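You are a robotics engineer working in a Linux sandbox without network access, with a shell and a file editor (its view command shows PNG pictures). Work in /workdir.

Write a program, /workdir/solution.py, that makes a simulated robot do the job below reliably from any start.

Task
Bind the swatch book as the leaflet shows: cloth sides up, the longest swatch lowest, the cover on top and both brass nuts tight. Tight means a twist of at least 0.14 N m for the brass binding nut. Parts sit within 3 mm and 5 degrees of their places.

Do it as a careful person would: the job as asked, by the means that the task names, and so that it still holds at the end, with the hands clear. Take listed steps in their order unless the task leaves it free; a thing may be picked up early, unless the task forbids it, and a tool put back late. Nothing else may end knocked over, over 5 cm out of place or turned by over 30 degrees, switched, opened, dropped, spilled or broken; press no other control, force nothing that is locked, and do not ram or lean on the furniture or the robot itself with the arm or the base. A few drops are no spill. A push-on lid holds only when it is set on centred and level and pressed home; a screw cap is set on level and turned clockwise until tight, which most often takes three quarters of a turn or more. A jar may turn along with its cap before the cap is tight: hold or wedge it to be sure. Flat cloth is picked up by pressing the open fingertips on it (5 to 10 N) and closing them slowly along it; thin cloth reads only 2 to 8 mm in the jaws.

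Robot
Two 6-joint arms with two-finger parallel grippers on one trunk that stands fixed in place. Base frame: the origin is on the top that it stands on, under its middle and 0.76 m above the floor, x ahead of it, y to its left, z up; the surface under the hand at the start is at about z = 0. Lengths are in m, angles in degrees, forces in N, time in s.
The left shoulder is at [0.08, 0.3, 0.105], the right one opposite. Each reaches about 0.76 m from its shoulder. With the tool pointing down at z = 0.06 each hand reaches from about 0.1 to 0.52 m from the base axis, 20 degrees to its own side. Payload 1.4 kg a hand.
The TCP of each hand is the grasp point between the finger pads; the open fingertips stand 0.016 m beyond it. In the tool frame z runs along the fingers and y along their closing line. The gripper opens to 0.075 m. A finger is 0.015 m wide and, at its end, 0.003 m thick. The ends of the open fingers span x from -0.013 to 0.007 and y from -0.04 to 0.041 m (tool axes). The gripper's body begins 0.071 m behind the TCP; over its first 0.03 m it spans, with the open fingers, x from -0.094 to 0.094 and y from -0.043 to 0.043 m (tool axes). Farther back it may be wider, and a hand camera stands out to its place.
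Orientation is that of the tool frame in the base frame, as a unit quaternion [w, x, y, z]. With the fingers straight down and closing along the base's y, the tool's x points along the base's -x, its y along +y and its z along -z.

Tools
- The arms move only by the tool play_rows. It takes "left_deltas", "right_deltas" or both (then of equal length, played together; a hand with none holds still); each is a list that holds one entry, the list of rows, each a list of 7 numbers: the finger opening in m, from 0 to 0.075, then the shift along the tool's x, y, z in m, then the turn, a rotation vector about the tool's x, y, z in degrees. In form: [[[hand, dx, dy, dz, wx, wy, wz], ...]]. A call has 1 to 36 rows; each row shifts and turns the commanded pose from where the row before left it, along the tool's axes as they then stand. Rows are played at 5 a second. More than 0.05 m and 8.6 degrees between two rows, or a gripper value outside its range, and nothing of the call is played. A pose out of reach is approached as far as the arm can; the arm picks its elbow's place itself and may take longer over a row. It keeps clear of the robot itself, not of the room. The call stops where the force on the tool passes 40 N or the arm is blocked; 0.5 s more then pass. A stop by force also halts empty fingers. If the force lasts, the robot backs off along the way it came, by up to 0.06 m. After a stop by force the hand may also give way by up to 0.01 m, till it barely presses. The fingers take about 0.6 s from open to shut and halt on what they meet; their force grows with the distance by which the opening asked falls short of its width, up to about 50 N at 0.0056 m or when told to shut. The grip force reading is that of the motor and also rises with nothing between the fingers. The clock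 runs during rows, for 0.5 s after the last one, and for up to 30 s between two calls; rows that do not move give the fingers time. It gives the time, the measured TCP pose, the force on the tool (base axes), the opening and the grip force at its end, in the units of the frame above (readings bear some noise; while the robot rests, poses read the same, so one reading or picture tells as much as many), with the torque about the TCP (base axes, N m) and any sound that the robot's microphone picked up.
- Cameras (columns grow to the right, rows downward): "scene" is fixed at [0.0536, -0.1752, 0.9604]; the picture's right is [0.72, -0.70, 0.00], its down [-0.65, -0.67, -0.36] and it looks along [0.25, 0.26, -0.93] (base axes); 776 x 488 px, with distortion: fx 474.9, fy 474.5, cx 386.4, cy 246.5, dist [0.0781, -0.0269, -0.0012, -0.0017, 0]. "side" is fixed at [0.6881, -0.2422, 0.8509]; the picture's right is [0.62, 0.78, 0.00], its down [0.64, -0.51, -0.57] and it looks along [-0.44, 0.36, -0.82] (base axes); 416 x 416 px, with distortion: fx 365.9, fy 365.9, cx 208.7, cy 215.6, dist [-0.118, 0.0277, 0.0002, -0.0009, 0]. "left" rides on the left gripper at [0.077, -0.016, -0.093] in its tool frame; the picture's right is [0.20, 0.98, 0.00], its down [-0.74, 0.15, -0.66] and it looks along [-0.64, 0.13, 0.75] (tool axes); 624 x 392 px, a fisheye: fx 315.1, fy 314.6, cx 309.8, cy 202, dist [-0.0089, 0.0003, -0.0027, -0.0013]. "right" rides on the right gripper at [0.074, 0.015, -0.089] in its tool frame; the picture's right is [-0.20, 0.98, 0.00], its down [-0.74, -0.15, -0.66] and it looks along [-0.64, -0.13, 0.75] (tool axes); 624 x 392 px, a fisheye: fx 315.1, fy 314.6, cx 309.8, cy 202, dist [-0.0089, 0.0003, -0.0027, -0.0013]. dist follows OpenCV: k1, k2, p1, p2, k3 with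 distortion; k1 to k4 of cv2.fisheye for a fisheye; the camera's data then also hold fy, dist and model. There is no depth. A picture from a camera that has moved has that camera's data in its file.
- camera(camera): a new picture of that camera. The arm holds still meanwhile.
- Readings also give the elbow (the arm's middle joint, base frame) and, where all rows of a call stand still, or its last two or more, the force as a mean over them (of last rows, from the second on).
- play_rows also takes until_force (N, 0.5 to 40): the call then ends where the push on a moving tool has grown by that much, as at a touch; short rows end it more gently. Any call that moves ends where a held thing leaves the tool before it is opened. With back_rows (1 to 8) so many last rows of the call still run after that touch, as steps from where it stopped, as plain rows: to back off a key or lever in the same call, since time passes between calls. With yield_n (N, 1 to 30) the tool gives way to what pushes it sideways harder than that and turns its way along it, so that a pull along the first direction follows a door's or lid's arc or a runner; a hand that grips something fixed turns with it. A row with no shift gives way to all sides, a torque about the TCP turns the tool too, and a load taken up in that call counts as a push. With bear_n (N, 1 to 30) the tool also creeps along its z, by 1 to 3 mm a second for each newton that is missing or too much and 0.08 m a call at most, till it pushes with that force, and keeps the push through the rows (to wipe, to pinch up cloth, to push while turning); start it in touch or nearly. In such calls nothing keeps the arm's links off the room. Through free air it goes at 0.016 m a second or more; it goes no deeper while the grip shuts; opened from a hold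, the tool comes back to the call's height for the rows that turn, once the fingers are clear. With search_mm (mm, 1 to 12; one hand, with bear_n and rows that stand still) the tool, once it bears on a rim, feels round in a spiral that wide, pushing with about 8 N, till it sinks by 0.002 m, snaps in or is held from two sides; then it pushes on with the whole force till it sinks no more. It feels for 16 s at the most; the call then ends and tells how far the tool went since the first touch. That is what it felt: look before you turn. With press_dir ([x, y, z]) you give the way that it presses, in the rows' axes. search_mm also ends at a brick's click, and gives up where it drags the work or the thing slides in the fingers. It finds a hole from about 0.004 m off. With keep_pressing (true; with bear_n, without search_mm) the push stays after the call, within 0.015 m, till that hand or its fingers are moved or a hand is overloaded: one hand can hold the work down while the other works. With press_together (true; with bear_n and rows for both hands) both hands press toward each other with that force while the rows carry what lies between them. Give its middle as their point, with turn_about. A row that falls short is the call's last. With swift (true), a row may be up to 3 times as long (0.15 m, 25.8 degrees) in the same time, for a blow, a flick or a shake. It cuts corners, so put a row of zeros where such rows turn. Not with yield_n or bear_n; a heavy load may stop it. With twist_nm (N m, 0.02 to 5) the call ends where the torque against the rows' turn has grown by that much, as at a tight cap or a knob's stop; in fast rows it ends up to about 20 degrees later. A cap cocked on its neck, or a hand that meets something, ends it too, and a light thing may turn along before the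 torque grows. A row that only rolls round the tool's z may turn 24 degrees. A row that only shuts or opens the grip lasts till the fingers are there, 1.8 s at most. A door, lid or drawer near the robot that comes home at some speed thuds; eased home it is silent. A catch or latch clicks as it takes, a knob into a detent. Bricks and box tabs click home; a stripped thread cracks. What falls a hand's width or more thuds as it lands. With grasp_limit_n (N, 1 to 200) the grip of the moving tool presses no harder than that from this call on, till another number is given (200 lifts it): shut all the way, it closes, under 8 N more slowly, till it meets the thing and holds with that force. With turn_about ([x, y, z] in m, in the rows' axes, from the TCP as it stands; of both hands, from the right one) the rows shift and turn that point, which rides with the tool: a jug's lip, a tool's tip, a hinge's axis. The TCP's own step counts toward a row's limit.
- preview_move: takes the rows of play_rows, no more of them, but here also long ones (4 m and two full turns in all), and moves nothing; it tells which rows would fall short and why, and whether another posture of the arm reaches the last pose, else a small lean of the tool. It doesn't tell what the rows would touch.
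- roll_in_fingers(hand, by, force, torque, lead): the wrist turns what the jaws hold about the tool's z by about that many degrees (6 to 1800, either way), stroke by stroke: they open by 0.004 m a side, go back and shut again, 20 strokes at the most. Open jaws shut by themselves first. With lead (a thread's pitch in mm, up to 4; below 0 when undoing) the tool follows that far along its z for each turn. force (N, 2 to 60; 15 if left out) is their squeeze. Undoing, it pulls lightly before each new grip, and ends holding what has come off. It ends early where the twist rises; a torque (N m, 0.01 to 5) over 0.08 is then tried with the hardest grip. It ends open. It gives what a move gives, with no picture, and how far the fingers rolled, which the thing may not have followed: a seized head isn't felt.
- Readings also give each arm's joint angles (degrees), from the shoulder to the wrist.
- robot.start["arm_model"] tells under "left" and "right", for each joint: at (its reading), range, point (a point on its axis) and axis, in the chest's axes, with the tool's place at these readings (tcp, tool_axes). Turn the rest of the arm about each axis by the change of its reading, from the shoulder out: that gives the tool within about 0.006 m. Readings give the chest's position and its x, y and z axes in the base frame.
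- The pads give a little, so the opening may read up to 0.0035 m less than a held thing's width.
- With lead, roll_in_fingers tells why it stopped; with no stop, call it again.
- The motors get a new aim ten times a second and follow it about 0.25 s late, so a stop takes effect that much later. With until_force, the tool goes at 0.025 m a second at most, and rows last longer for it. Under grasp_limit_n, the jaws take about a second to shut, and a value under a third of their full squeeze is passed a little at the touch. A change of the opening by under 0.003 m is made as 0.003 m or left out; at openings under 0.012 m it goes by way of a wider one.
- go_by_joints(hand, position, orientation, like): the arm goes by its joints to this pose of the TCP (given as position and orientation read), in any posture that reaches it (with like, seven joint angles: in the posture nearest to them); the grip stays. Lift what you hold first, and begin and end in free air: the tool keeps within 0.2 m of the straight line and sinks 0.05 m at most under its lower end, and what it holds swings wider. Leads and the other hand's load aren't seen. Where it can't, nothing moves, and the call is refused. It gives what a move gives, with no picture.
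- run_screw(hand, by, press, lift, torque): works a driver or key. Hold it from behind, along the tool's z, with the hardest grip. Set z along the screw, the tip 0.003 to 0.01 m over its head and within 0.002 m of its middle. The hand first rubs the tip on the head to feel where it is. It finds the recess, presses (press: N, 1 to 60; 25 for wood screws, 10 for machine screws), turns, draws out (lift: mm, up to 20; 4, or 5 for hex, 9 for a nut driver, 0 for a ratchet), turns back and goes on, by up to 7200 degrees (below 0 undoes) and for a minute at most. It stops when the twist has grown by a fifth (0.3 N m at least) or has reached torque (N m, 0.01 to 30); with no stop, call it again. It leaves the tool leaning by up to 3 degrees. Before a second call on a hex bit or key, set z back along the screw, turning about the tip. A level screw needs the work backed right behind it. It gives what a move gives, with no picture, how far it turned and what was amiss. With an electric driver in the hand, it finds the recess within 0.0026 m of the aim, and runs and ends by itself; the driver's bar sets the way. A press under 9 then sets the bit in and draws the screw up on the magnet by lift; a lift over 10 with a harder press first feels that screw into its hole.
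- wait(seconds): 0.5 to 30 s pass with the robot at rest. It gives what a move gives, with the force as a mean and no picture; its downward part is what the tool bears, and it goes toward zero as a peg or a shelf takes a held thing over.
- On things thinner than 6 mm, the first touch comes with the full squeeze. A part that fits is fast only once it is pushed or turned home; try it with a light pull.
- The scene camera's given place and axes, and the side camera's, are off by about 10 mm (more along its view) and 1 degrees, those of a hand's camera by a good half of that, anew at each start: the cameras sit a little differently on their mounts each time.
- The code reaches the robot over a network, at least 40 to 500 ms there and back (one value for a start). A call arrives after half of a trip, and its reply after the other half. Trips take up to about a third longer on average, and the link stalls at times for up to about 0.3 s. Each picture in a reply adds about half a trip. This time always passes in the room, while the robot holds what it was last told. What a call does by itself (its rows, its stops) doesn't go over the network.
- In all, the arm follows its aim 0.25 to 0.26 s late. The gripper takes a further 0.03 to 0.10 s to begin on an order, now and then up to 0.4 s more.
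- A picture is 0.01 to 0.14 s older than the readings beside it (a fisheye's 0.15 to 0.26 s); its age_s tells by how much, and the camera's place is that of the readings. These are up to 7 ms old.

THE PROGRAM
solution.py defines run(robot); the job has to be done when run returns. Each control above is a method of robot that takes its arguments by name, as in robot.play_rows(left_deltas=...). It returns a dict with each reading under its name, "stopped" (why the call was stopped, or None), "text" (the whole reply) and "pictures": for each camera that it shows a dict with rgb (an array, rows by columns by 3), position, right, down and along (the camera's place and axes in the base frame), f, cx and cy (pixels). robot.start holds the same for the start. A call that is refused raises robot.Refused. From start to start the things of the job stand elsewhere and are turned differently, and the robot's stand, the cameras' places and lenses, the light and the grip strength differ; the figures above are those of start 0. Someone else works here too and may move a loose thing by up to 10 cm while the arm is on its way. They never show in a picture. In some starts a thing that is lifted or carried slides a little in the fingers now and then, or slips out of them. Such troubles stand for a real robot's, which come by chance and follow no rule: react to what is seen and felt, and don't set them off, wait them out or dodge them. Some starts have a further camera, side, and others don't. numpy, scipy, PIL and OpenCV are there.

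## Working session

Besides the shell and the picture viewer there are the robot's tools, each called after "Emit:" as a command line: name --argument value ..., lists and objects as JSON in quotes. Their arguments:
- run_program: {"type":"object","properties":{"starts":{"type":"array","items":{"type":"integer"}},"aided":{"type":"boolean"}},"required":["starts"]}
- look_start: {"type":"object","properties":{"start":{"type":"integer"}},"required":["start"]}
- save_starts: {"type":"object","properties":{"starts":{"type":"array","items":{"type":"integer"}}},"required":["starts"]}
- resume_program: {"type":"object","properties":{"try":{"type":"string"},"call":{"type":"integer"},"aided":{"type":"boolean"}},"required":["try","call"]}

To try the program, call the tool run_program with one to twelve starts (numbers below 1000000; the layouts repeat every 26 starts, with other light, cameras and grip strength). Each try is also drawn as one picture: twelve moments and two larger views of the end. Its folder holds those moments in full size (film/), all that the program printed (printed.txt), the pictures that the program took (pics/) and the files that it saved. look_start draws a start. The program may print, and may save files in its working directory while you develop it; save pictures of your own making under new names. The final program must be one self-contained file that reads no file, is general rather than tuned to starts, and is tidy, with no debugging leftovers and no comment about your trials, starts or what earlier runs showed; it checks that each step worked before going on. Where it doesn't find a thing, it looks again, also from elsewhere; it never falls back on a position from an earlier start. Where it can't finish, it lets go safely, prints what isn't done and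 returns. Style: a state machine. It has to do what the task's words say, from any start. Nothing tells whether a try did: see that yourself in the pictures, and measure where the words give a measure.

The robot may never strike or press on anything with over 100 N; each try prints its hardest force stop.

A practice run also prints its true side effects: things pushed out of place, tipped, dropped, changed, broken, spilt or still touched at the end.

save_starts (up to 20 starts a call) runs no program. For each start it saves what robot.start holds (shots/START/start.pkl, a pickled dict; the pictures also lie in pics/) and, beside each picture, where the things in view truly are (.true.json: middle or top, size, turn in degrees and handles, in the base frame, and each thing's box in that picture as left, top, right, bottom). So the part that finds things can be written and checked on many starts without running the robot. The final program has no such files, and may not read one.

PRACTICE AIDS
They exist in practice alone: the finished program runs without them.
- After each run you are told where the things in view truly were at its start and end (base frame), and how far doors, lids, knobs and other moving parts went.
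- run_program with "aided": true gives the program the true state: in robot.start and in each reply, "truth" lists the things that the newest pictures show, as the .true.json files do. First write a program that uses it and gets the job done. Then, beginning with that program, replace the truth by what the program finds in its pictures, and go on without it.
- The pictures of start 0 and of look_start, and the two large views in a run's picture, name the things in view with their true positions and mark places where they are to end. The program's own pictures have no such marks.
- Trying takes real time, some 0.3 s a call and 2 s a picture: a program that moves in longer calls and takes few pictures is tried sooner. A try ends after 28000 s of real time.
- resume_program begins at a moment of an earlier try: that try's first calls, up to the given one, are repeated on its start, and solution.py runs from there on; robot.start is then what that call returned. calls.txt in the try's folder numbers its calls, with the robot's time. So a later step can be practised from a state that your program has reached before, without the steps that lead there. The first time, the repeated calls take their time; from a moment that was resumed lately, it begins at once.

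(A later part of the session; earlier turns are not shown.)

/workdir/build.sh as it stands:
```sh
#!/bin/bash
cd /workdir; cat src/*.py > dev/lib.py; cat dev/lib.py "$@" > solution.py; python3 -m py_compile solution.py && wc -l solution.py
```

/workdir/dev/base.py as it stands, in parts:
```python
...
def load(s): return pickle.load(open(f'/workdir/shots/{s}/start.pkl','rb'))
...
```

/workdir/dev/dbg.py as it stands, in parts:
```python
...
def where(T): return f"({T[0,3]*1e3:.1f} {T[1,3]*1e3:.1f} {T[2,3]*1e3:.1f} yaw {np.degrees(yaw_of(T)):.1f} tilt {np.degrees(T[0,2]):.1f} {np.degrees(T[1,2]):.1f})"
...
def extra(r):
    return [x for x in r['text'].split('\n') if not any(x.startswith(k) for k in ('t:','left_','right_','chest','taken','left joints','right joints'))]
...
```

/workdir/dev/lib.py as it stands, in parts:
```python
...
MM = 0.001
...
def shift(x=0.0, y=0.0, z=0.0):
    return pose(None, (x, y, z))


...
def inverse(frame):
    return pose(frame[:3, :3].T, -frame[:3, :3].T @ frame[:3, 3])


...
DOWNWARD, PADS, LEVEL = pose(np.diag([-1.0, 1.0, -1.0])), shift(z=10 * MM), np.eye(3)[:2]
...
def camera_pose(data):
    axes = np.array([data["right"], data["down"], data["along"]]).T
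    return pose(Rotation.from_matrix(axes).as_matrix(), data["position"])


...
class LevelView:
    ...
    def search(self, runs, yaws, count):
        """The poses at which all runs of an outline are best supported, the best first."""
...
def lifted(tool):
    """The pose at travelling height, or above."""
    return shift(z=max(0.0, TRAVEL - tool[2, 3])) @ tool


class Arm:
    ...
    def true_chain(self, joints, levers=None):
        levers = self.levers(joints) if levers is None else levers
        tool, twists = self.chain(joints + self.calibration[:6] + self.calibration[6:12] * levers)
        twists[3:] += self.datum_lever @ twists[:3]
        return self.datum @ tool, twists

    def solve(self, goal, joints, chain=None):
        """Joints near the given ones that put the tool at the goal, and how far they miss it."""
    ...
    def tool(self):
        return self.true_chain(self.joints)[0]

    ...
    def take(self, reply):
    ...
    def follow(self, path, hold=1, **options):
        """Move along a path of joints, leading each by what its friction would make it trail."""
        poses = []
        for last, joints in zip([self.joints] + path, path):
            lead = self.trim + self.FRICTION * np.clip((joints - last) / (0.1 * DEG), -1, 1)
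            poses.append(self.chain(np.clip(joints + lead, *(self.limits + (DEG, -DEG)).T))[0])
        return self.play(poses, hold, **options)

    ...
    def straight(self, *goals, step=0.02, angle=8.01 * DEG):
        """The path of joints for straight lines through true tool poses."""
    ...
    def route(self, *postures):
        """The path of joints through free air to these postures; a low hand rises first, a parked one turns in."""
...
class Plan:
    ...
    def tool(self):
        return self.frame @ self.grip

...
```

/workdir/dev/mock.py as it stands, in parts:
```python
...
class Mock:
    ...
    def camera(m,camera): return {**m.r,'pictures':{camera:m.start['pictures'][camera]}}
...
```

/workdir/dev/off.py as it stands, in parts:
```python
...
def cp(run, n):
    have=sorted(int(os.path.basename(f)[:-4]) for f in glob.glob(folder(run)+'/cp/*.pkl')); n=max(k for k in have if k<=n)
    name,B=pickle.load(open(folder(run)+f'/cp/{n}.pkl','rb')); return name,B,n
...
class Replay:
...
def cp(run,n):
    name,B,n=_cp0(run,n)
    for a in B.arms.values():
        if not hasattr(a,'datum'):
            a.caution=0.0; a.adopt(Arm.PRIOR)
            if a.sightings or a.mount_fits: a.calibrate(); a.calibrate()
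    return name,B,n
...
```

View /workdir/v/a.png

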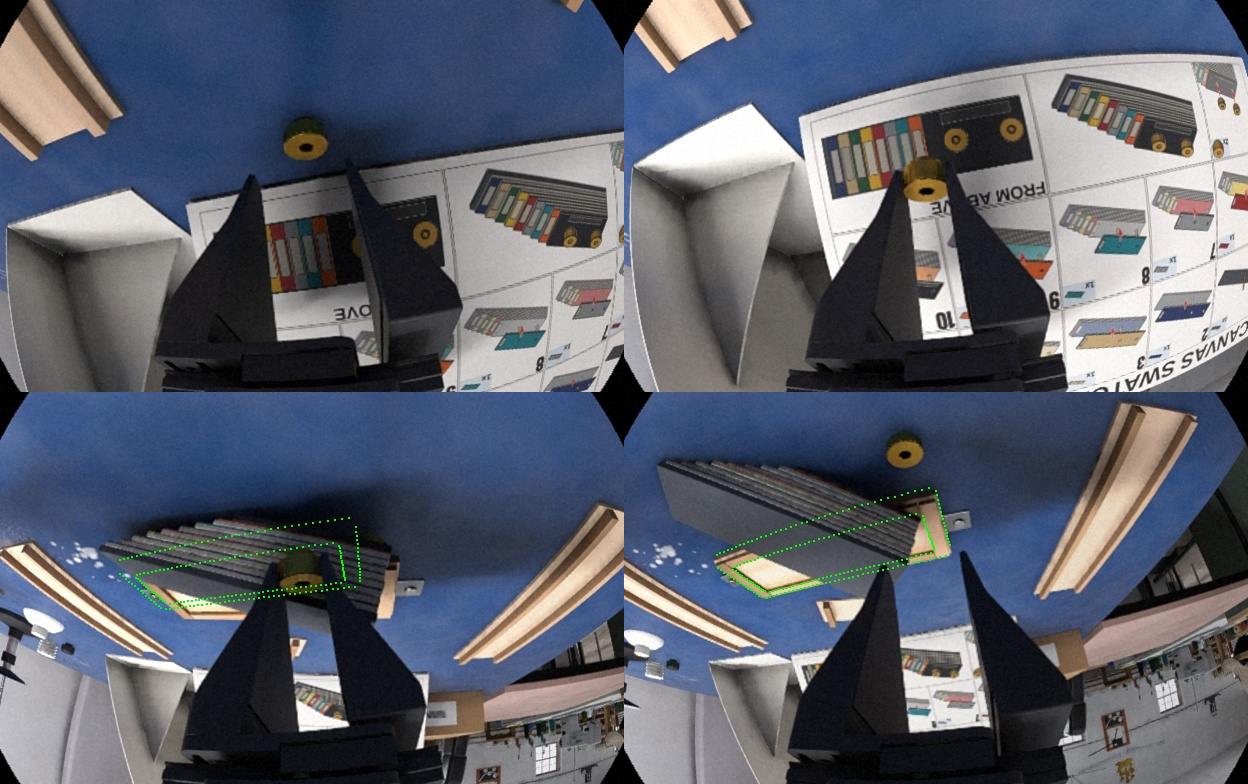

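```bash
cd /workdir && n=$(grep -n "SETBACK" runs/023_start117/log.txt | head -1 | cut -d: -f1); sed -n "$((n-8)),+36p" runs/023_start117/log.txt | cut -c1-230; cat > /tmp/t.py <<'E'
exec(open('/workdir/dev/off.py').read())
run=sys.argv[1]; lo,hi=int(sys.argv[2]),int(sys.argv[3]); R=Replay(run); name,B,n=cp(run,lo); a=B.arms[sys.argv[4]]
print(np.degrees(a.calibration[:6]),a.calibration[6:12],'trim',np.degrees(a.trim))
for n,what,args,r in R.R:
    if lo<=n<=hi:
        if what=='play_rows':
            a.take(r); print(n,r['t'],np.degrees(a.joints),where(a.tool@inverse(DOWNWARD)),r[a.side+'_wrist_force'],[x for x in extra(r) if x.strip()])
        elif what=='camera' and a.side in r['pictures']:
            read=camera_pose(r['pictures'][a.side])@inverse(a.nominal_mount); print(n,'camera',np.degrees(a.solve(read,a.joints,a.chain)[0]-a.joints))
E
cp /tmp/t.py dev/moves.py
```

```text
    measure (305.2 -197.7 15.2 yaw -85.5 tilt 0.0 0.0) spine:18/18 near:31/31 far:31/31 hole 0:18/20 hole 1:19/20 end:14/14 TRUE(306 -199 15 yaw -85 tilt 0)
 384.9 #213 line_up [6] right
    held  [-0.8 -0.2 2.4 | -0.3 -0.0 0.1] at [297.4 19.8 53.9 | -1.0 -0.2 4.9] spine:18/18 near:10/10 far:22/22 hole 0:13/20 hole 1:19/20 end:14/14 op 54.5 TRUE(302 -200 90 yaw -85 tilt 0)
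    held  [-0.6 -0.3 2.7 | -0.3 -0.0 0.1] at [0.8 58.8 32.2 | -0.6 -0.4 0.0] spine:12/18 near:9/10 far:22/22 hole 0:18/20 hole 1:18/20 end:14/14 op 54.5 TRUE(341 96 70 yaw -90 tilt 1)
    book (282.5 115.6 0.0 yaw -90.5 tilt 0.0 0.0) back [-0.1 -0.8 0.0 | 0.0 0.0 -0.2] | post 0:29/32 post 1:30/32 BACK(281 60 yaw -90)
 391.0 #217 thread [6] right
    held  [-0.6 -0.2 2.6 | -0.3 -0.2 0.1] at [0.8 12.6 38.6 | 2.7 1.1 -0.6] spine:18/18 near:10/10 far:21/22 hole 0:13/20 hole 1:12/20 end:14/14 op 54.5 TRUE(294 95 75 yaw -91 tilt 4)
    book (282.5 115.6 0.0 yaw -90.5 tilt 0.0 0.0) back [-0.1 -0.8 0.0 | 0.0 0.0 -0.2] | post 0:0/0 post 1:0/0 BACK(271 60 yaw -90)
  SETBACK the right arm was stopped: it fell short
 396.0 #221 recover [6] right
 397.4 #222 set_down [6] right
    held  [-0.7 -0.2 2.6 | -0.1 -0.1 0.1] at [2.5 -3.8 35.4 | -0.7 -1.0 0.3] spine:16/18 near:10/10 far:22/22 hole 0:17/20 hole 1:19/20 end:14/14 op 54.5 TRUE(277 93 72 yaw -90 tilt 1)
    held  [-0.7 -0.2 2.5 | -0.3 -0.0 0.1] at [140.5 -149.0 32.8 | -4.7 -2.2 1.2] spine:18/18 near:10/10 far:22/22 hole 0:13/20 hole 1:20/20 end:14/14 op 54.5 TRUE(130 -43 67 yaw -89 tilt 5)
  SETBACK the right arm was stopped: it fell short
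 405.9 #229 recover [6] right
 408.7 #230 set_down [6] right
    held  [-0.6 -0.3 2.6 | -0.3 -0.1 0.2] at [150.7 -161.3 48.6 | -6.9 -3.3 1.3] spine:18/18 near:10/10 far:22/22 hole 0:13/20 hole 1:20/20 end:14/14 op 54.5 TRUE(117 -53 83 yaw -89 tilt 7)
    held  [-0.7 -0.2 2.5 | -0.3 -0.0 0.1] at [142.3 -140.7 36.2 | -2.7 -1.0 0.5] spine:18/18 near:10/10 far:22/22 hole 0:13/20 hole 1:14/20 end:14/14 op 54.5 TRUE(137 -45 70 yaw -90 tilt 2)
    seen 109@(134,-27,7,-90) 86@(420,29,15,-89)
 418.0 #240 choose [6] right
    plan left (134.2 -27.5 7.5 yaw -90.4 tilt 0.9 -0.4) S 0  over 0
 418.0 #241 approach [6] right
    seen 109@(132,-31,7,-90)
    measure (131.3 -47.2 3.2 yaw -90.6 tilt 0.0 0.0) spine:13/18 near:31/31 far:31/31 hole 0:18/20 hole 1:10/20 end:11/14 TRUE(133 -47 2 yaw -90 tilt 0)
    plan left (131.4 -29.7 5.2 yaw -90.6 tilt 0.0 0.0) S 0  over 0
 431.5 #245 grasp [6] left
  SETBACK it is no longer under the hand
 434.3 #247 recover [6] left
    seen 109@(106,-107,8,-91)
 437.8 #250 choose [6] left
    plan left (131.4 -29.7 5.2 yaw -90.6 tilt 0.0 0.0) S 0  over 0
 437.8 #251 approach [6] left
    seen 
  SETBACK it is not where it was seen
 445.4 #254 recover [6] left
    seen 
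 448.0 #257 choose [6] left
```

```bash
cd /workdir && python3 dev/moves.py 023_start117 213 240 right | cut -c1-200
```

```text
[ 0.32 -0.97  0.14 -2.17  2.46 -1.34] [ 0.   -0.04 -0.06 -0.11 -0.34 -0.  ] trim [ 0.11 -0.22  0.4  -0.37 -0.13  0.24]
213 384.9 [ 19.47  -1.44 111.03  68.55  72.86 -72.71] (303.2 -203.4 99.1 yaw 94.2 tilt 1.8 -14.6) [0.5, -0.3, -1.8] []
214 camera [-0.03 -0.02  0.06 -0.05  0.05 -0.12]
215 389.1 [ 51.32  55.57  27.68  85.47  78.4  -35.57] (360.4 92.7 96.9 yaw 89.5 tilt -0.3 -14.8) [4.5, 3.7, 1.7] []
216 391.0 [ 52.95  48.7   45.04  75.35  78.62 -33.91] (342.6 93.0 77.1 yaw 89.4 tilt 0.2 -14.4) [-6.4, -9.1, -3.8] []
217 camera [-0.01  0.07 -0.05  0.05  0.03  0.01]
218 393.8 [ 58.61  35.49  66.66  63.    81.97 -27.97] (293.7 92.3 83.0 yaw 89.4 tilt -3.2 -16.0) [5.8, 3.2, 5.2] []
219 camera [-0.01  0.09 -0.13  0.09  0.04 -0.07]
220 395.1 [ 58.66  35.29  67.03  62.69  82.02 -27.84] (293.3 92.3 82.8 yaw 89.3 tilt -3.3 -16.1) [4.2, 0.8, 6.1] []
221 396.0 [ 58.71  35.47  66.79  62.98  81.95 -27.95] (292.7 92.4 82.5 yaw 89.5 tilt -3.1 -15.9) [1.7, -1.8, 6.0] []
222 397.4 [ 59.49  37.22  64.1   67.56  79.99 -27.58] (277.9 90.9 80.7 yaw 89.4 tilt 0.5 -13.9) [-2.4, -4.2, -2.4] []
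223 camera [-0.04 -0.02  0.12 -0.02 -0.13 -0.02]
226 401.1 [ 70.04  -2.   116.63  56.03  78.94 -17.34] (132.1 -45.3 78.6 yaw 89.3 tilt 4.4 -12.7) [1.4, 1.7, 0.2] []
227 camera [-0.04  0.06 -0.04  0.07 -0.07 -0.08]
228 403.6 [ 70.03   0.09 126.67  43.3   79.49 -17.5 ] (132.4 -49.4 28.3 yaw 89.5 tilt 3.7 -13.2) [0.5, 2.3, 1.1] []
229 405.9 [ 70.3   -0.18 128.23  42.16  79.07 -16.72] (128.2 -52.5 23.3 yaw 89.0 tilt 4.2 -13.1) [-3.2, -0.2, 10.9] []
230 408.7 [ 70.69  -3.99 114.94  61.24  77.3  -16.48] (120.0 -55.1 94.6 yaw 88.9 tilt 6.5 -11.8) [-1.0, 1.0, -2.0] []
231 camera [-0.04  0.1  -0.11  0.05 -0.04 -0.03]
234 410.9 [ 69.28  -3.66 117.51  55.    80.41 -17.74] (139.8 -47.3 81.5 yaw 89.1 tilt 2.3 -13.9) [-0.1, 0.6, 0.4] []
235 camera [-0.    0.07 -0.05  0.14 -0.02 -0.06]
236 413.5 [ 69.79  -0.75 126.89  42.49  80.95 -17.43] (138.4 -48.1 30.7 yaw 89.4 tilt 1.8 -14.0) [0.4, -0.3, 0.7] []
237 415.5 [ 70.08   0.01 128.36  40.52  81.13 -17.01] (136.8 -49.3 21.9 yaw 89.2 tilt 1.8 -13.7) [-1.0, 0.6, 8.0] []
238 416.4 [ 70.45  -0.26 128.4   40.82  80.48 -16.5 ] (132.8 -49.2 22.8 yaw 89.0 tilt 2.5 -13.8) [-2.8, 0.0, 8.9] []
239 418.0 [ 70.68  -4.3  114.51  60.12  79.56 -16.07] (128.0 -50.8 97.2 yaw 88.7 tilt 3.9 -12.8) [0.6, -0.7, -0.6] []
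240 camera [-0.05 -0.05  0.04  0.03 -0.01  0.01]
```

```bash
cd /workdir && cat > /tmp/t.py <<'E'
exec(open('/workdir/dev/off.py').read())
import re
for d in sorted(glob.glob('runs/019_*')+glob.glob('runs/020_*')+glob.glob('runs/023_*')):
    run=os.path.basename(d); R=Replay(run); _,B,_=cp(run,1); last={}
    for n,what,args,r in R.R:
        if what=='play_rows': last=r; ln=n
        elif what=='camera' and args['camera'] in B.arms and last:
            a=B.arms[args['camera']]; a.take(last); read=camera_pose(r['pictures'][a.side])@inverse(a.nominal_mount); dq=np.degrees(a.solve(read,a.joints,a.chain)[0]-a.joints)
            if np.abs(dq[:3]).max()>.45: print(run,n,a.side,np.degrees(a.joints).round(0),dq)
    k=0
    for l in open(d+'/log.txt'):
        if m:=re.match(r' *[\d.]+ #(\d+) (\w+) \[(\d+)\] (\w+)',l): n,st,k,side=m[1],m[2],int(m[3]),m[4]
        if l.startswith('    held  ') and 'TRUE' in l and (k>8 or st=='line_up'):
            at_=[float(v) for v in re.search(r'at \[([^|]*)\|',l)[1].split()]; zs=[float(t.split()[2]) for t in re.findall(r'TRUE\(([^)]*)\)',l)]
            z=(15+4*k-2 if k<9 else 54)+at_[2]; e=min((t-z for t in zs),key=abs)
            if abs(e)>8: print('   truth',run,n,st,k,side,round(e))
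E
python3 /tmp/t.py | cut -c1-200 | tail -50
```

```text
023_start124 61 left [  2. -29. 132.  77.  88. -90.] [ 0.73 -0.25  0.08  0.15 -0.13  0.74]
023_start124 78 left [ -2.  27.  77.  75.  88. -94.] [ 0.25 -0.35  0.49 -0.22 -0.07  0.23]
023_start124 134 left [ -2.  -9. 120.  69.  88. -93.] [ 0.45 -0.3   0.16  0.12 -0.01  0.4 ]
023_start124 141 left [  4. -11. 120.  70.  88. -88.] [ 0.57 -0.23  0.15  0.11 -0.13  0.46]
023_start124 288 left [ 69.  26.  78.  75.  88. -18.] [ 0.13  0.26 -0.46  0.13 -0.05  0.2 ]
023_start124 349 right [ 25.  62.  17.  87. 100.  27.] [-0.03  0.86  0.41  0.09 -0.06 -0.05]
023_start124 362 left [ 57. -10. 121.  68.  88. -29.] [ 0.48  0.11 -0.11 -0.08 -0.01  0.5 ]
023_start124 365 left [ 56.  -7. 131.  55.  88. -30.] [ 0.5   0.08 -0.15 -0.07  0.03  0.65]
023_start124 369 left [ 56. -10. 119.  70.  88. -30.] [ 0.6   0.14 -0.15 -0.16  0.05  0.56]
023_start124 392 left [ 60.  13.  62.  85.  90. -18.] [ 0.29  0.33 -0.62  0.17  0.13  0.3 ]
023_start124 402 left [ 76.   4.  72.  85.  90. -32.] [ 0.4   0.32 -0.58  0.09  0.08  0.43]
023_start124 404 left [ 63. -15.  89.  85.  90. -47.] [ 0.56  0.21 -0.32  0.04  0.14  0.54]
023_start124 406 left [ 28. -25. 100.  85.  90. -77.] [ 0.98 -0.04 -0.08  0.04  0.25  0.95]
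023_start124 408 left [  -4.  -25.  100.   85.   90. -107.] [ 0.59 -0.26  0.13  0.1   0.06  0.65]
023_start124 431 left [ 68.   8.  67.  85.  90. -25.] [ 0.36  0.33 -0.57  0.1   0.13  0.29]
023_start124 433 left [ 55. -10.  85.  85.  90. -40.] [ 0.52  0.18 -0.23 -0.03  0.2   0.52]
023_start124 435 left [ 20. -20.  95.  85.  90. -70.] [ 0.73  0.02 -0.18  0.13  0.22  0.75]
023_start124 460 left [ 60.  14.  61.  85.  90. -18.] [ 0.26  0.26 -0.52  0.13  0.15  0.39]
023_start124 462 left [ 48.  -5.  80.  85.  90. -33.] [ 0.49  0.2  -0.37  0.02  0.15  0.47]
023_start124 470 left [ 76.   3.  72.  85.  90. -32.] [ 0.38  0.29 -0.47  0.04  0.07  0.37]
023_start124 472 left [ 63. -15.  90.  85.  90. -47.] [ 0.56  0.15 -0.22 -0.12  0.22  0.61]
023_start124 474 left [ 29. -25. 100.  85.  90. -76.] [ 1.04 -0.07 -0.11  0.05  0.3   1.  ]
023_start124 476 left [  -4.  -25.  101.   85.   90. -107.] [ 0.66 -0.15 -0.09  0.3   0.05  0.69]
023_start124 494 left [ 49.   8. 103.  68.  88. -83.] [ 0.48 -0.21  0.18 -0.18 -0.14  0.58]
   truth 023_start124 348 set_down 10 right -20
   truth 023_start124 348 set_down 10 right -24
023_start128 28 left [ 61.  26.  79.  60.  85. -29.] [ 0.15 -0.4   0.56 -0.23  0.04  0.05]
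023_start128 31 left [ 67.  48.  53.  69.  89. -24.] [ 0.12 -0.32  0.54 -0.17 -0.13  0.06]
023_start128 35 left [ 67.  51.  34.  85.  89. -24.] [ 0.08 -0.79  1.4  -0.69 -0.1   0.04]
023_start128 262 left [ 52.  34.  67.  60.  79. -38.] [ 0.09 -0.44  0.66 -0.31 -0.03  0.04]
023_start128 265 left [ 55.  45.  58.  56.  80. -33.] [ 0.1  -0.51  0.91 -0.48 -0.02  0.07]
023_start128 269 left [ 55.  49.  40.  71.  80. -33.] [ 0.13 -0.59  1.04 -0.5   0.05  0.07]
023_start128 292 left [ 76.  39.  56.  74.  91. -13.] [ 0.14 -0.38  0.61 -0.24  0.01  0.11]
023_start128 338 left [ 23.  20. 100.  58.  93. -83.] [-0.09 -0.33  0.47 -0.07 -0.07 -0.15]
023_start128 342 left [ 24.  19.  89.  71.  93. -84.] [-0.12 -0.33  0.46 -0.06 -0.11 -0.1 ]
023_start128 361 left [ 52.  39.  60.  79.  92. -36.] [ 0.12 -0.44  0.75 -0.25 -0.03  0.05]
023_start128 364 left [ 52.  39.  70.  68.  93. -37.] [ 0.08 -0.43  0.69 -0.29 -0.12  0.06]
023_start128 368 left [ 52.  38.  59.  80.  92. -37.] [ 0.07 -0.41  0.62 -0.2  -0.09  0.05]
023_start128 400 left [  7. -11. 128.  61.  93.  97.] [-0.5   0.15 -0.14 -0.07  0.02 -0.4 ]
023_start129 17 left [ 68.   8.  67.  85.  90. -25.] [ 0.33  0.38 -0.51  0.15  0.1   0.29]
023_start129 21 left [ 19. -20.  95.  85.  90. -71.] [ 0.66 -0.11 -0.   -0.06  0.22  0.63]
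023_start129 60 left [ 23. -23. 130.  73.  90. -46.] [ 0.56  0.    0.01 -0.11  0.01  0.49]
023_start129 67 left [ 32. -17. 125.  72.  90. -38.] [ 0.47 -0.04 -0.02  0.    0.1   0.47]
023_start129 97 left [ 55.  26.  83.  71.  90. -35.] [ 0.26  0.29 -0.48  0.17 -0.02  0.21]
023_start129 274 right [ 40.  39.  70.  66.  83. -47.] [ 0.09 -0.3   0.57 -0.38  0.05  0.13]
023_start129 278 right [ 39.  39.  59.  79.  83. -47.] [ 0.09 -0.36  0.65 -0.38  0.01  0.08]
023_start129 295 left [ 17.  16.  95.  69.  90. 106.] [-0.11 -0.34  0.48 -0.06 -0.   -0.07]
023_start129 298 left [ 17.  19. 103.  58.  90. 107.] [-0.08 -0.43  0.6  -0.2  -0.04 -0.09]
023_start129 302 left [ 17.  17.  91.  72.  90. 107.] [-0.12 -0.38  0.49 -0.09 -0.04 -0.17]
023_start129 386 left [ 43.  15. 100.  65.  90.  96.] [-0.01 -0.34  0.47 -0.2   0.05 -0.07]
```

```bash
cd /workdir && python3 /tmp/t.py | cut -c1-200 > /tmp/o.txt; grep truth /tmp/o.txt; grep -c left /tmp/o.txt;  grep -v truth /tmp/o.txt | grep -c right; grep -v truth /tmp/o.txt | awk '{print $1,$3}' | uniq -c | sort -rn | head -20
```

```text
   truth 019_start72 398 set_down 10 right -19
   truth 019_start72 398 set_down 10 right -19
   truth 019_start76 215 line_up 3 left -8
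   truth 023_start104 190 line_up 3 right -9
   truth 023_start124 348 set_down 10 right -20
   truth 023_start124 348 set_down 10 right -24
919
68
     63 020_start89 left
     48 023_start122 left
     47 020_start80 left
     46 023_start120 left
     42 020_start95 left
     38 020_start92 left
     34 023_start110 left
     34 019_start56 left
     30 019_start76 left
     29 020_start82 left
     27 020_start97 left
     25 020_start100 left
     23 023_start116 left
     22 020_start85 left
     22 020_start81 left
     20 019_start72 left
     19 019_start70 left
     19 019_start64 left
     18 023_start124 left
     17 020_start84 left
```

```bash
cd /workdir && grep -A4 "#398 set_down" runs/019_start72/log.txt | cut -c1-250; python3 dev/moves.py 019_start72 393 408 right | cut -c1-200; grep -A4 "#190 line_up" runs/023_start104/log.txt | cut -c1-250;  python3 dev/moves.py 023_start104 188 196 right | cut -c1-200
```

```text
 793.6 #398 set_down [10] right
    held  [2.4 0.2 -3.9 | -0.1 1.0 -0.0] at [178.3 233.0 18.7 | -2.9 1.5 87.7] rim:48/48 bore:20/20 wall:4/22 op 19.2 TRUE(280 137 54 yaw -136 tilt 0) TRUE(538 -75 110 yaw 165 tilt 4)
    held  [2.3 0.2 -3.9 | -0.2 -0.5 -0.1] at [30.5 -98.2 19.0 | -0.4 -2.4 59.0] rim:46/48 bore:20/20 wall:5/22 op 19.2 TRUE(280 137 54 yaw -136 tilt 0) TRUE(177 29 47 yaw 136 tilt 7)
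    seen 0@(196,64,17,-0)
 808.8 #408 choose [10] right
[ 0.   -1.36 -0.47 -3.34 -1.55 -3.34] [ 0.   -0.06 -0.03 -0.11 -0.37 -0.  ] trim [ 0.19  0.04  0.58 -0.68  0.12 -0.06]
394 787.3 [ 26.06  50.77  49.63  63.44 100.26  28.2 ] (513.8 -79.9 44.8 yaw -0.4 tilt -20.4 -0.5) [1.4, 0.8, 1.1] []
395 camera [ 0.02  0.2  -0.35  0.31 -0.01  0.06]
396 790.1 [ 25.98  50.95  54.53  59.08 100.41  28.28] (512.3 -81.8 21.3 yaw -0.4 tilt -19.9 -0.0) [2.6, 1.6, 0.8] []
397 791.2 [ 25.98  50.91  54.83  58.65 100.33  28.05] (512.7 -81.6 20.5 yaw -0.2 tilt -20.0 -0.2) [0.7, 1.2, 1.0] []
398 793.6 [ 25.89  62.46  16.65  87.87 100.27  28.07] (509.2 -84.0 88.6 yaw 0.1 tilt -17.9 0.8) [-3.6, -2.0, -1.4] []
399 camera [ 0.13  1.94 -2.82  1.52 -0.01  0.08]
402 800.1 [ 72.98  28.18  77.28  84.17 112.3  106.08] (173.8 57.0 88.1 yaw -28.4 tilt -17.5 11.1) [-0.3, -4.3, -4.9] []
403 camera [ 0.02  0.16 -0.84  0.11 -0.01  0.09]
404 803.3 [ 72.52  28.61  86.63  72.03 111.35 105.85] (176.0 63.3 43.7 yaw -29.5 tilt -17.3 8.9) [-0.9, 1.7, 0.9] []
405 805.8 [ 72.28  29.2   89.39  68.   111.01 105.54] (177.1 64.8 27.9 yaw -29.6 tilt -17.1 8.3) [-0.4, 0.4, 1.1] []
406 807.0 [ 72.26  29.41  89.26  68.15 110.79 105.55] (176.5 64.7 27.0 yaw -29.6 tilt -16.8 8.5) [-1.6, -1.5, -0.3] []
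407 808.8 [ 72.3   27.9   73.83  84.62 110.78 105.5 ] (177.4 68.3 104.0 yaw -29.7 tilt -17.0 8.0) [0.9, -1.7, -1.8] []
408 camera [-0.02  0.07 -0.06 -0.03 -0.05 -0.03]
 308.1 #190 line_up [3] right
    held  [-1.9 0.0 1.5 | 0.5 0.0 0.1] at [251.1 -112.6 64.6 | -0.2 0.3 6.1] spine:18/18 near:24/24 far:31/31 hole 0:20/20 hole 1:20/20 end:14/14 op 54.6 TRUE(175 -173 81 yaw -84 tilt 0)
    held  [-1.9 0.0 1.6 | 0.7 0.0 0.1] at [-44.6 -61.2 44.9 | -0.0 -0.7 -0.1] spine:18/18 near:24/24 far:31/31 hole 0:20/20 hole 1:20/20 end:14/14 op 54.6 TRUE(217 123 72 yaw -90 tilt 1)
    book (280.1 121.7 0.0 yaw -89.3 tilt 0.0 0.0) back [0.2 1.0 0.0 | 0.0 0.0 -0.8] | post 0:22/32 post 1:30/32 BACK(280 60 yaw -90)
 314.7 #194 thread [3] right
[ 0.11 -0.26 -0.02 -1.13  2.64 -2.74] [ 0.   -0.09 -0.03 -0.11 -0.19 -0.  ] trim [ 0.06 -0.08  0.32 -0.37 -0.08  0.1 ]
188 304.6 [ 49.8  -17.17 141.1   50.41  80.99 -43.75] (178.8 -166.2 33.9 yaw 96.7 tilt 1.2 -8.4) [0.5, -0.1, 1.1] []
189 306.2 [ 49.76 -17.12 141.53  50.16  80.97 -43.8 ] (177.9 -167.4 32.0 yaw 96.7 tilt 1.3 -8.2) [0.5, -0.8, 0.0] []
190 308.1 [ 49.76 -21.04 128.45  67.5   80.84 -43.82] (176.5 -168.5 98.8 yaw 96.7 tilt 1.7 -8.1) [0.5, -0.4, -2.2] []
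191 camera [ 0.19  0.    0.03 -0.01  0.07  0.25]
192 312.7 [ 71.95  46.57  43.05  81.43  84.23 -15.64] (201.2 140.8 97.1 yaw 90.6 tilt 0.7 -8.0) [-2.0, -4.9, -2.0] []
193 314.7 [ 69.4   44.4   50.99  76.53  84.06 -18.15] (219.5 127.9 79.6 yaw 90.5 tilt 0.8 -7.3) [0.9, 3.5, 0.9] []
194 camera [ 0.08 -0.08  0.02  0.04  0.05  0.13]
195 318.2 [ 60.03  39.69  61.79  70.94  82.68 -26.72] (280.5 83.2 68.4 yaw 89.8 tilt 1.0 -7.6) [1.7, 3.8, 0.7] []
196 camera [ 0.09 -0.14  0.12 -0.05  0.04  0.12]
```

```bash
cd /workdir && cat > /tmp/exp3.py <<'E'

def run(robot):
    name, B = pickle.load(open('/workdir/runs/023_start124/cp/348.pkl', 'rb'))
    a = B.arms['right']; a.robot = robot; a.take(robot.start)
    def shots(tag, count):
        for i in range(count):
            r = robot.camera(camera='right'); d = r['pictures']['right']
            read = camera_pose(d) @ inverse(a.nominal_mount); q = a.solve(read, a.joints, a.chain)[0]
            est = (a.true_chain(q)[0] @ B.held @ shift(z=-7 * MM))[:3, 3] * 1e3
            t = [x for x in r['truth'] if 'binding nut' in x['name'] and abs(x['centre'][0] - .28) > .01]
            print(tag, np.degrees(q[1:4]), est.round(0), [(x['centre'], x['tilt']) for x in t], d.get('age_s'))
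    shots('lifted', 8)
    for i in range(3):
        a.take(robot.wait(seconds=3)); print('wait', np.degrees(a.joints[1:4]), a.force)
    shots('waited', 4)
    q = a.joints + np.radians([0, -14, 20, -8, 0, 0])
    a.follow([a.joints + (q - a.joints) * s for s in np.linspace(0, 1, 13)[1:]], 2); print('moved', np.degrees(a.joints[1:4]))
    shots('bent', 6)
    a.take(robot.wait(seconds=5))
    shots('bent waited', 3)
E
./build.sh dev/dbg.py dev/log.py /tmp/exp3.py
```

```text
1822 solution.py
```

Emit:
resume_program --try "023_start124" --call 348 --aided true

```text
start 124: the program ran to its end; ended at 789 s after 26 calls; force stops 0; side effects: wj book nut1 is still touched; picture: runs/024_start124/film.png
truly, at the start (base frame, m): blue canvas swatch middle [0.366, -0.195, 0.015], turned -94.0 degrees; beige canvas swatch middle [0.208, 0.333, 0.015], turned -96.0 degrees; green canvas swatch middle [0.461, 0.307, 0.015], turned -96.0 degrees; yellow canvas swatch middle [0.196, -0.183, 0.015], turned -94.0 degrees; red canvas swatch middle [0.292, 0.324, 0.015], turned -96.0 degrees; grey canvas swatch middle [0.451, -0.201, 0.015], turned -94.0 degrees; teal canvas swatch middle [0.281, -0.189, 0.015], turned -94.0 degrees; orange canvas swatch middle [0.377, 0.315, 0.015], turned -96.0 degrees; swatch book cover middle [0.414, 0.024, 0.015], turned -110.0 degrees; brass binding nut middle [0.2, -0.019, 0.007], turned 90.0 degrees; brass binding nut middle [0.524, -0.084, 0.007], turned 162.0 degrees; swatch rest middle [0.334, 0.32, 0.007], turned -96.0 degrees; rain hood middle [0.36, -0.4, 0.016], turned 0.0 degrees; swatch rest middle [0.323, -0.192, 0.007], turned -94.0 degrees; cracked louver middle [0.23, -0.41, 0.017], turned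 0.0 degrees; knurled hood nut middle [0.5, -0.49, 0.012], turned 0.0 degrees
truly, at the end (base frame, m): blue canvas swatch middle [0.281, 0.061, 0.013], turned -89.0 degrees; beige canvas swatch middle [0.28, 0.067, 0.017], turned -90.0 degrees; green canvas swatch middle [0.281, 0.072, 0.021], turned -90.0 degrees; yellow canvas swatch middle [0.281, 0.078, 0.025], turned -89.0 degrees; red canvas swatch middle [0.281, 0.083, 0.029], turned -90.0 degrees; grey canvas swatch middle [0.28, 0.089, 0.033], turned -90.0 degrees; teal canvas swatch middle [0.28, 0.094, 0.037], turned -90.0 degrees; orange canvas swatch middle [0.28, 0.099, 0.041], turned -89.0 degrees; swatch book cover middle [0.28, 0.105, 0.045], turned -90.0 degrees; brass binding nut middle [0.28, 0.136, 0.054], turned -126.0 degrees; brass binding nut middle [0.502, -0.096, 0.101], turned 164.0 degrees; swatch rest middle [0.414, 0.024, 0.007], turned -110.0 degrees; swatch book leaflet middle [0.664, 0.034, 0.133], turned -90.0 degrees; swatch rest middle [0.323, -0.192, 0.007], turned -94.0 degrees; swatch book back middle [0.281, 0.059, 0.031], turned -90.0 degrees; swatch rest middle [0.334, 0.32, 0.007], turned -96.0 degrees
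lifted [62.93 18.24 86.76] [514. -88.  66.] [([0.537, -0.079, 0.103], 4)] 0.177
lifted [61.44 17.67 86.25] [518. -86.  82.] [([0.535, -0.08, 0.11], 5)] 0.196
lifted [61.36 17.84 86.12] [518. -86.  82.] [([0.526, -0.084, 0.094], 2)] 0.201
lifted [61.54 17.59 86.25] [518. -86.  82.] [([0.517, -0.089, 0.078], 2)] 0.186
lifted [61.14 18.66 85.83] [517. -86.  80.] [([0.516, -0.089, 0.077], 2)] 0.201
lifted [61.17 18.61 85.86] [517. -86.  80.] [([0.516, -0.089, 0.077], 2)] 0.195
lifted [61.18 18.58 85.88] [517. -86.  80.] [([0.516, -0.089, 0.077], 2)] 0.18
lifted [61.2  18.55 85.9 ] [517. -86.  80.] [([0.516, -0.089, 0.077], 2)] 0.199
wait [61.55 17.8  86.31] [ 2.71  1.48 -0.23]
wait [61.4  18.1  86.17] [ 2.82  1.6  -0.11]
wait [61.4  18.1  86.17] [ 2.66  1.37 -0.11]
waited [61.12 18.73 85.86] [517. -86.  80.] [([0.516, -0.089, 0.077], 2)] 0.196
waited [61.14 18.69 85.88] [517. -86.  80.] [([0.516, -0.089, 0.077], 2)] 0.191
waited [61.14 18.68 85.89] [517. -86.  80.] [([0.516, -0.089, 0.077], 2)] 0.186
waited [61.16 18.65 85.9 ] [517. -86.  80.] [([0.516, -0.089, 0.077], 2)] 0.204
moved [47.56 39.92 77.41]
bent [47.57 40.1  77.42] [497. -96.  99.] [([0.499, -0.098, 0.096], 2)] 0.194
bent [47.68 39.47 77.56] [498. -96. 101.] [([0.502, -0.097, 0.1], 1)] 0.189
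bent [47.67 39.48 77.55] [498. -96. 101.] [([0.502, -0.097, 0.1], 1)] 0.184
bent [47.66 39.47 77.55] [498. -96. 102.] [([0.502, -0.097, 0.1], 1)] 0.192
bent [47.64 39.49 77.53] [498. -96. 102.] [([0.502, -0.096, 0.1], 1)] 0.177
bent [47.66 39.45 77.54] [498. -96. 102.] [([0.502, -0.096, 0.1], 1)] 0.186
bent waited [47.63 39.37 77.51] [499. -95. 102.] [([0.502, -0.096, 0.101], 1)] 0.178
bent waited [47.66 39.31 77.53] [499. -95. 102.] [([0.502, -0.096, 0.101], 1)] 0.186
bent waited [47.66 39.28 77.54] [499. -95. 103.] [([0.502, -0.096, 0.101], 1)] 0.205
```

```bash
cd /workdir && cat > /tmp/t.py <<'E'
exec(open('/workdir/dev/off.py').read())
name,B,n=cp('023_start124',348); a=B.arms['right']
print('command',np.degrees(a.solve(a.command,a.joints,a.chain)[0]), a.command[:3,3])
path=a.route(np.radians([76.08,43.62,51.97,84.79,113.08,77.45]))
for q in path: print(np.degrees(q).round(1),(a.true_chain(q)[0][:3,3]*1e3).round(0))
R=Replay('023_start124'); a.take([x for x in R.R if x[0]==347][0][3])
for q in a.straight(shift(z=0.01) @ a.tool, lifted(a.tool), step=0.015): print(np.degrees(q).round(1),(a.true_chain(q)[0][:3,3]*1e3).round(0))
E
python3 /tmp/t.py | cut -c1-200
```

```text
command [ 25.6   60.33  18.52  85.83 100.02  27.18] [ 0.52 -0.09  0.1 ]
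[ 27.7  61.5  18.9  86.8 100.8  29.4] [503. -70.  88.]
[ 30.1  60.6  20.5  86.7 101.5  31.8] [491. -52.  88.]
[ 32.7  59.6  22.3  86.6 102.1  34.4] [476. -34.  89.]
[ 35.7  58.5  24.3  86.5 102.9  37.4] [459. -14.  89.]
[ 39.   57.3  26.6  86.3 103.7  40.7] [439.   7.  89.]
[ 42.7  55.9  29.1  86.2 104.7  44.4] [416.  28.  89.]
[ 46.7  54.5  31.8  86.  105.6  48.3] [389.  49.  90.]
[ 50.8  53.   34.6  85.9 106.7  52.3] [361.  69.  90.]
[ 54.8  51.5  37.4  85.7 107.7  56.4] [332.  85.  90.]
[ 58.8  50.   40.1  85.5 108.7  60.3] [303.  99.  90.]
[ 62.5  48.6  42.7  85.4 109.6  64. ] [275. 110.  89.]
[ 65.8  47.4  45.   85.2 110.5  67.3] [250. 118.  89.]
[ 68.8  46.3  47.   85.1 111.2  70.2] [228. 124.  89.]
[ 71.5  45.3  48.8  85.  111.9  72.9] [208. 128.  89.]
[ 73.8  44.4  50.4  84.9 112.5  75.2] [190. 131.  89.]
[ 76.1  43.6  52.   84.8 113.1  77.4] [174. 133.  88.]
[ 25.6  51.8  51.2  61.6 100.3  27.4] [515. -84.  29.]
[ 25.6  52.   47.8  64.9 100.3  27.4] [515. -84.  43.]
[ 25.6  52.4  43.6  68.6 100.3  27.4] [515. -84.  57.]
[ 25.6  53.4  38.5  72.7 100.3  27.4] [515. -84.  71.]
[ 25.6  55.3  31.7  77.7 100.3  27.4] [515. -84.  86.]
[ 25.6  60.4  18.5  85.8 100.3  27.4] [515. -84. 100.]
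```

```bash
cd /workdir && cat > /tmp/exp3.py <<'E'

def run(robot):
    name, B = pickle.load(open('/workdir/runs/023_start124/cp/348.pkl', 'rb'))
    a = B.arms['right']; a.robot = robot; a.take(robot.start)
    def shots(tag, count=5):
        out = []
        for i in range(count):
            r = robot.camera(camera='right'); d = r['pictures']['right']
            read = camera_pose(d) @ inverse(a.nominal_mount); q = a.solve(read, a.joints, a.chain)[0]
            est = (a.true_chain(q)[0] @ B.held @ shift(z=-7 * MM))[:3, 3] * 1e3
            t = [x for x in r['truth'] if 'binding nut' in x['name'] and x['centre'][2] > .02 and abs(x['centre'][2] - .054) + abs(x['centre'][0] - .28) > .004]
            out += [str((np.array(x['centre']) * 1e3 - est).round().astype(int)) for x in t]
        print(tag, np.degrees(a.joints).round(), est.round(), *out)
    def go(tag, q, rows=16, count=5):
        q = np.radians(q); a.follow([a.joints + (q - a.joints) * s for s in np.linspace(0, 1, rows + 1)[1:]], 2); shots(tag, count)
    a.take(robot.wait(seconds=3))
    far18, far30, far45 = (25.6, 60.3, 18.5, 85.8, 100, 27), (25.6, 54, 30, 78, 100, 27), (25.6, 44, 45, 73, 100, 27)
    end, end75 = (73, 24, 77.3, 84.2, 112.3, 106), (73, 22, 85, 72, 112.3, 106)
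    go('18>end', end)
    go('end>45', far45)
    go('45>end', end)
    go('end>30', far30)
    go('30>end', end)
    go('end>18', far18)
    go('18>end75', end75)
    go('end75>45', far45)
    go('45>18 slow', far18, 14)
    go('18>45 quick', far45, 4)
    go('45>30 quick', far30, 2)
    go('30>18 quick', far18, 1)
E
./build.sh dev/dbg.py dev/log.py /tmp/exp3.py
```

```text
1832 solution.py
```

Emit:
resume_program --try "023_start124" --call 348 --aided true

```text
start 124: the program ran to its end; ended at 837 s after 73 calls; force stops 0; side effects: wj book back tipped; wj book nut1 is still touched; picture: runs/025_start124/film.png
truly, at the start (base frame, m): blue canvas swatch middle [0.366, -0.195, 0.015], turned -94.0 degrees; beige canvas swatch middle [0.208, 0.333, 0.015], turned -96.0 degrees; green canvas swatch middle [0.461, 0.307, 0.015], turned -96.0 degrees; yellow canvas swatch middle [0.196, -0.183, 0.015], turned -94.0 degrees; red canvas swatch middle [0.292, 0.324, 0.015], turned -96.0 degrees; grey canvas swatch middle [0.451, -0.201, 0.015], turned -94.0 degrees; teal canvas swatch middle [0.281, -0.189, 0.015], turned -94.0 degrees; orange canvas swatch middle [0.377, 0.315, 0.015], turned -96.0 degrees; swatch book cover middle [0.414, 0.024, 0.015], turned -110.0 degrees; brass binding nut middle [0.2, -0.019, 0.007], turned 90.0 degrees; brass binding nut middle [0.524, -0.084, 0.007], turned 162.0 degrees; swatch rest middle [0.334, 0.32, 0.007], turned -96.0 degrees; rain hood middle [0.36, -0.4, 0.016], turned 0.0 degrees; swatch rest middle [0.323, -0.192, 0.007], turned -94.0 degrees; cracked louver middle [0.23, -0.41, 0.017], turned 0.0 degrees; knurled hood nut middle [0.5, -0.49, 0.012], turned 0.0 degrees
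truly, at the end (base frame, m): blue canvas swatch middle [0.2, 0.051, 0.035], turned -74.0 degrees; beige canvas swatch middle [0.199, 0.058, 0.033], turned -73.0 degrees; green canvas swatch middle [0.197, 0.063, 0.031], turned -74.0 degrees; yellow canvas swatch middle [0.195, 0.07, 0.028], turned -74.0 degrees; red canvas swatch middle [0.194, 0.076, 0.026], turned -74.0 degrees; grey canvas swatch middle [0.194, 0.082, 0.024], turned -74.0 degrees; teal canvas swatch middle [0.192, 0.088, 0.021], turned -74.0 degrees; orange canvas swatch middle [0.191, 0.094, 0.019], turned -75.0 degrees; swatch book cover middle [0.189, 0.101, 0.017], turned -76.0 degrees; brass binding nut middle [0.181, 0.132, 0.016], turned -41.0 degrees; brass binding nut middle [0.519, -0.088, 0.087], turned 164.0 degrees; swatch rest middle [0.414, 0.024, 0.007], turned -110.0 degrees; swatch book leaflet middle [0.664, 0.034, 0.133], turned -90.0 degrees; swatch rest middle [0.323, -0.192, 0.007], turned -94.0 degrees; cover pole leaflet middle [0.75, -0.301, 0.133], turned 0.0 degrees; swatch rest middle [0.334, 0.32, 0.007], turned -96.0 degrees
18>end [ 73.  25.  79.  83. 112. 105.] [176.  56.  96.] [  2 -15 -22] [ 6 -1 -9] [ 7  2 -6] [ 7  2 -5] [ 7  2 -5]
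end>45 [ 25.  45.  44.  74. 100.  27.] [499. -95. 107.] [ 5  0 -1] [ 5  0 -1] [ 5  0 -1] [ 5  0 -1] [ 5  0 -1]
45>end [ 73.  24.  77.  84. 112. 106.] [178.  57. 101.] [ 6  2 -6] [ 6  2 -6] [ 6  2 -6] [ 6  2 -6] [ 6  2 -6]
end>30 [ 25.  58.  23.  82. 100.  27.] [524. -84.  93.] [ 8  2 11] [ 0 -2 -3] [ 0 -2 -3] [ 0 -2 -3] [ 0 -2 -3]
30>end [ 73.  24.  79.  84. 112. 106.] [176.  55.  98.] [ 6  2 -6] [ 6  2 -6] [ 6  2 -6] [ 6  2 -6] [ 6  2 -6]
end>18 [ 25.  61.  21.  85. 100.  27.] [516. -87.  74.] [17  6 28] [ 9  2 12] [-1 -3 -3] [-3 -3 -5] [-3 -3 -5]
18>end75 [ 73.  21.  86.  72. 112. 105.] [182.  74.  84.] [  3  -5 -13] [ 5  3 -5] [ 5  3 -5] [ 5  3 -5] [ 5  3 -5]
end75>45 [ 25.  45.  44.  74. 100.  27.] [501. -95. 108.] [ 4  0 -1] [ 4  0 -1] [ 4  0 -1] [ 4  0 -1] [ 4  0 -1]
45>18 slow [ 25.  61.  18.  86. 100.  27.] [518. -86.  82.] [-2 -4 -5] [-2 -4 -5] [-3 -4 -4] [-3 -4 -4] [-3 -4 -4]
18>45 quick [ 25.  42.  46.  71. 100.  27.] [502. -93. 109.] [-25 -16 -47] [-16 -12 -32] [ -6  -6 -17] [ 5 -1  0] [ 5 -1  0]
45>30 quick [ 25.  56.  27.  79. 100.  27.] [521. -83.  89.] [ 5 -2  2] [ 2 -3 -2] [ 2 -3 -2] [ 2 -3 -2] [ 2 -3 -2]
30>18 quick [ 25.  61.  19.  86. 100.  27.] [518. -85.  90.] [ 4 -1  6] [-2 -5 -4] [ 1 -4 -3] [ 1 -3 -3] [ 1 -3 -3]
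```

```bash
cd /workdir && python3 - <<'E'
s=open('/tmp/exp3.py').read()
s=s[:s.index("    def go(")]+'''    def go(tag, q, rows=16, count=3, hold=0):
        q = np.radians(q); a.follow([a.joints + (q - a.joints) * s for s in np.linspace(0, 1, rows + 1)[1:]], hold)
        z = a.tool[2, 3] - a.true_chain(q)[0][2, 3]
        shots(f'{tag} dz {z*1e3:.0f}', count); a.take(robot.wait(seconds=1))
    a.take(robot.wait(seconds=3))
    def at(elbow, bearing=15):
        q = np.radians([bearing, 40, elbow, 70, 90, 0])
        for i in range(30):
            q[3] = np.radians(165) - q[1] - q[2]; q[1] += (a.true_chain(q)[0][2, 3] - .11) / .45
        return np.degrees(q)
    go('start', at(45), 20, 1, 2)
    for lo, hi, rows in ((45, 67, 7), (45, 67, 3), (45, 100, 9), (35, 57, 7), (35, 57, 3), (35, 90, 9), (28, 50, 7), (28, 50, 11), (28, 50, 3)):
        go('to', at(lo), 14, 1, 2)
        go(f'{lo}>{hi} in {rows}', at(hi), rows)
        go(f'{hi}>{lo} in {rows}', at(lo), rows)
    for e in (45, 35, 28):
        go('to', at(e), 14, 1, 2)
        go(f'{e} sideways', at(e, 30), 4)
'''
open('/tmp/exp3.py','w').write(s)
E
./build.sh dev/dbg.py dev/log.py /tmp/exp3.py
```

```text
1833 solution.py
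```

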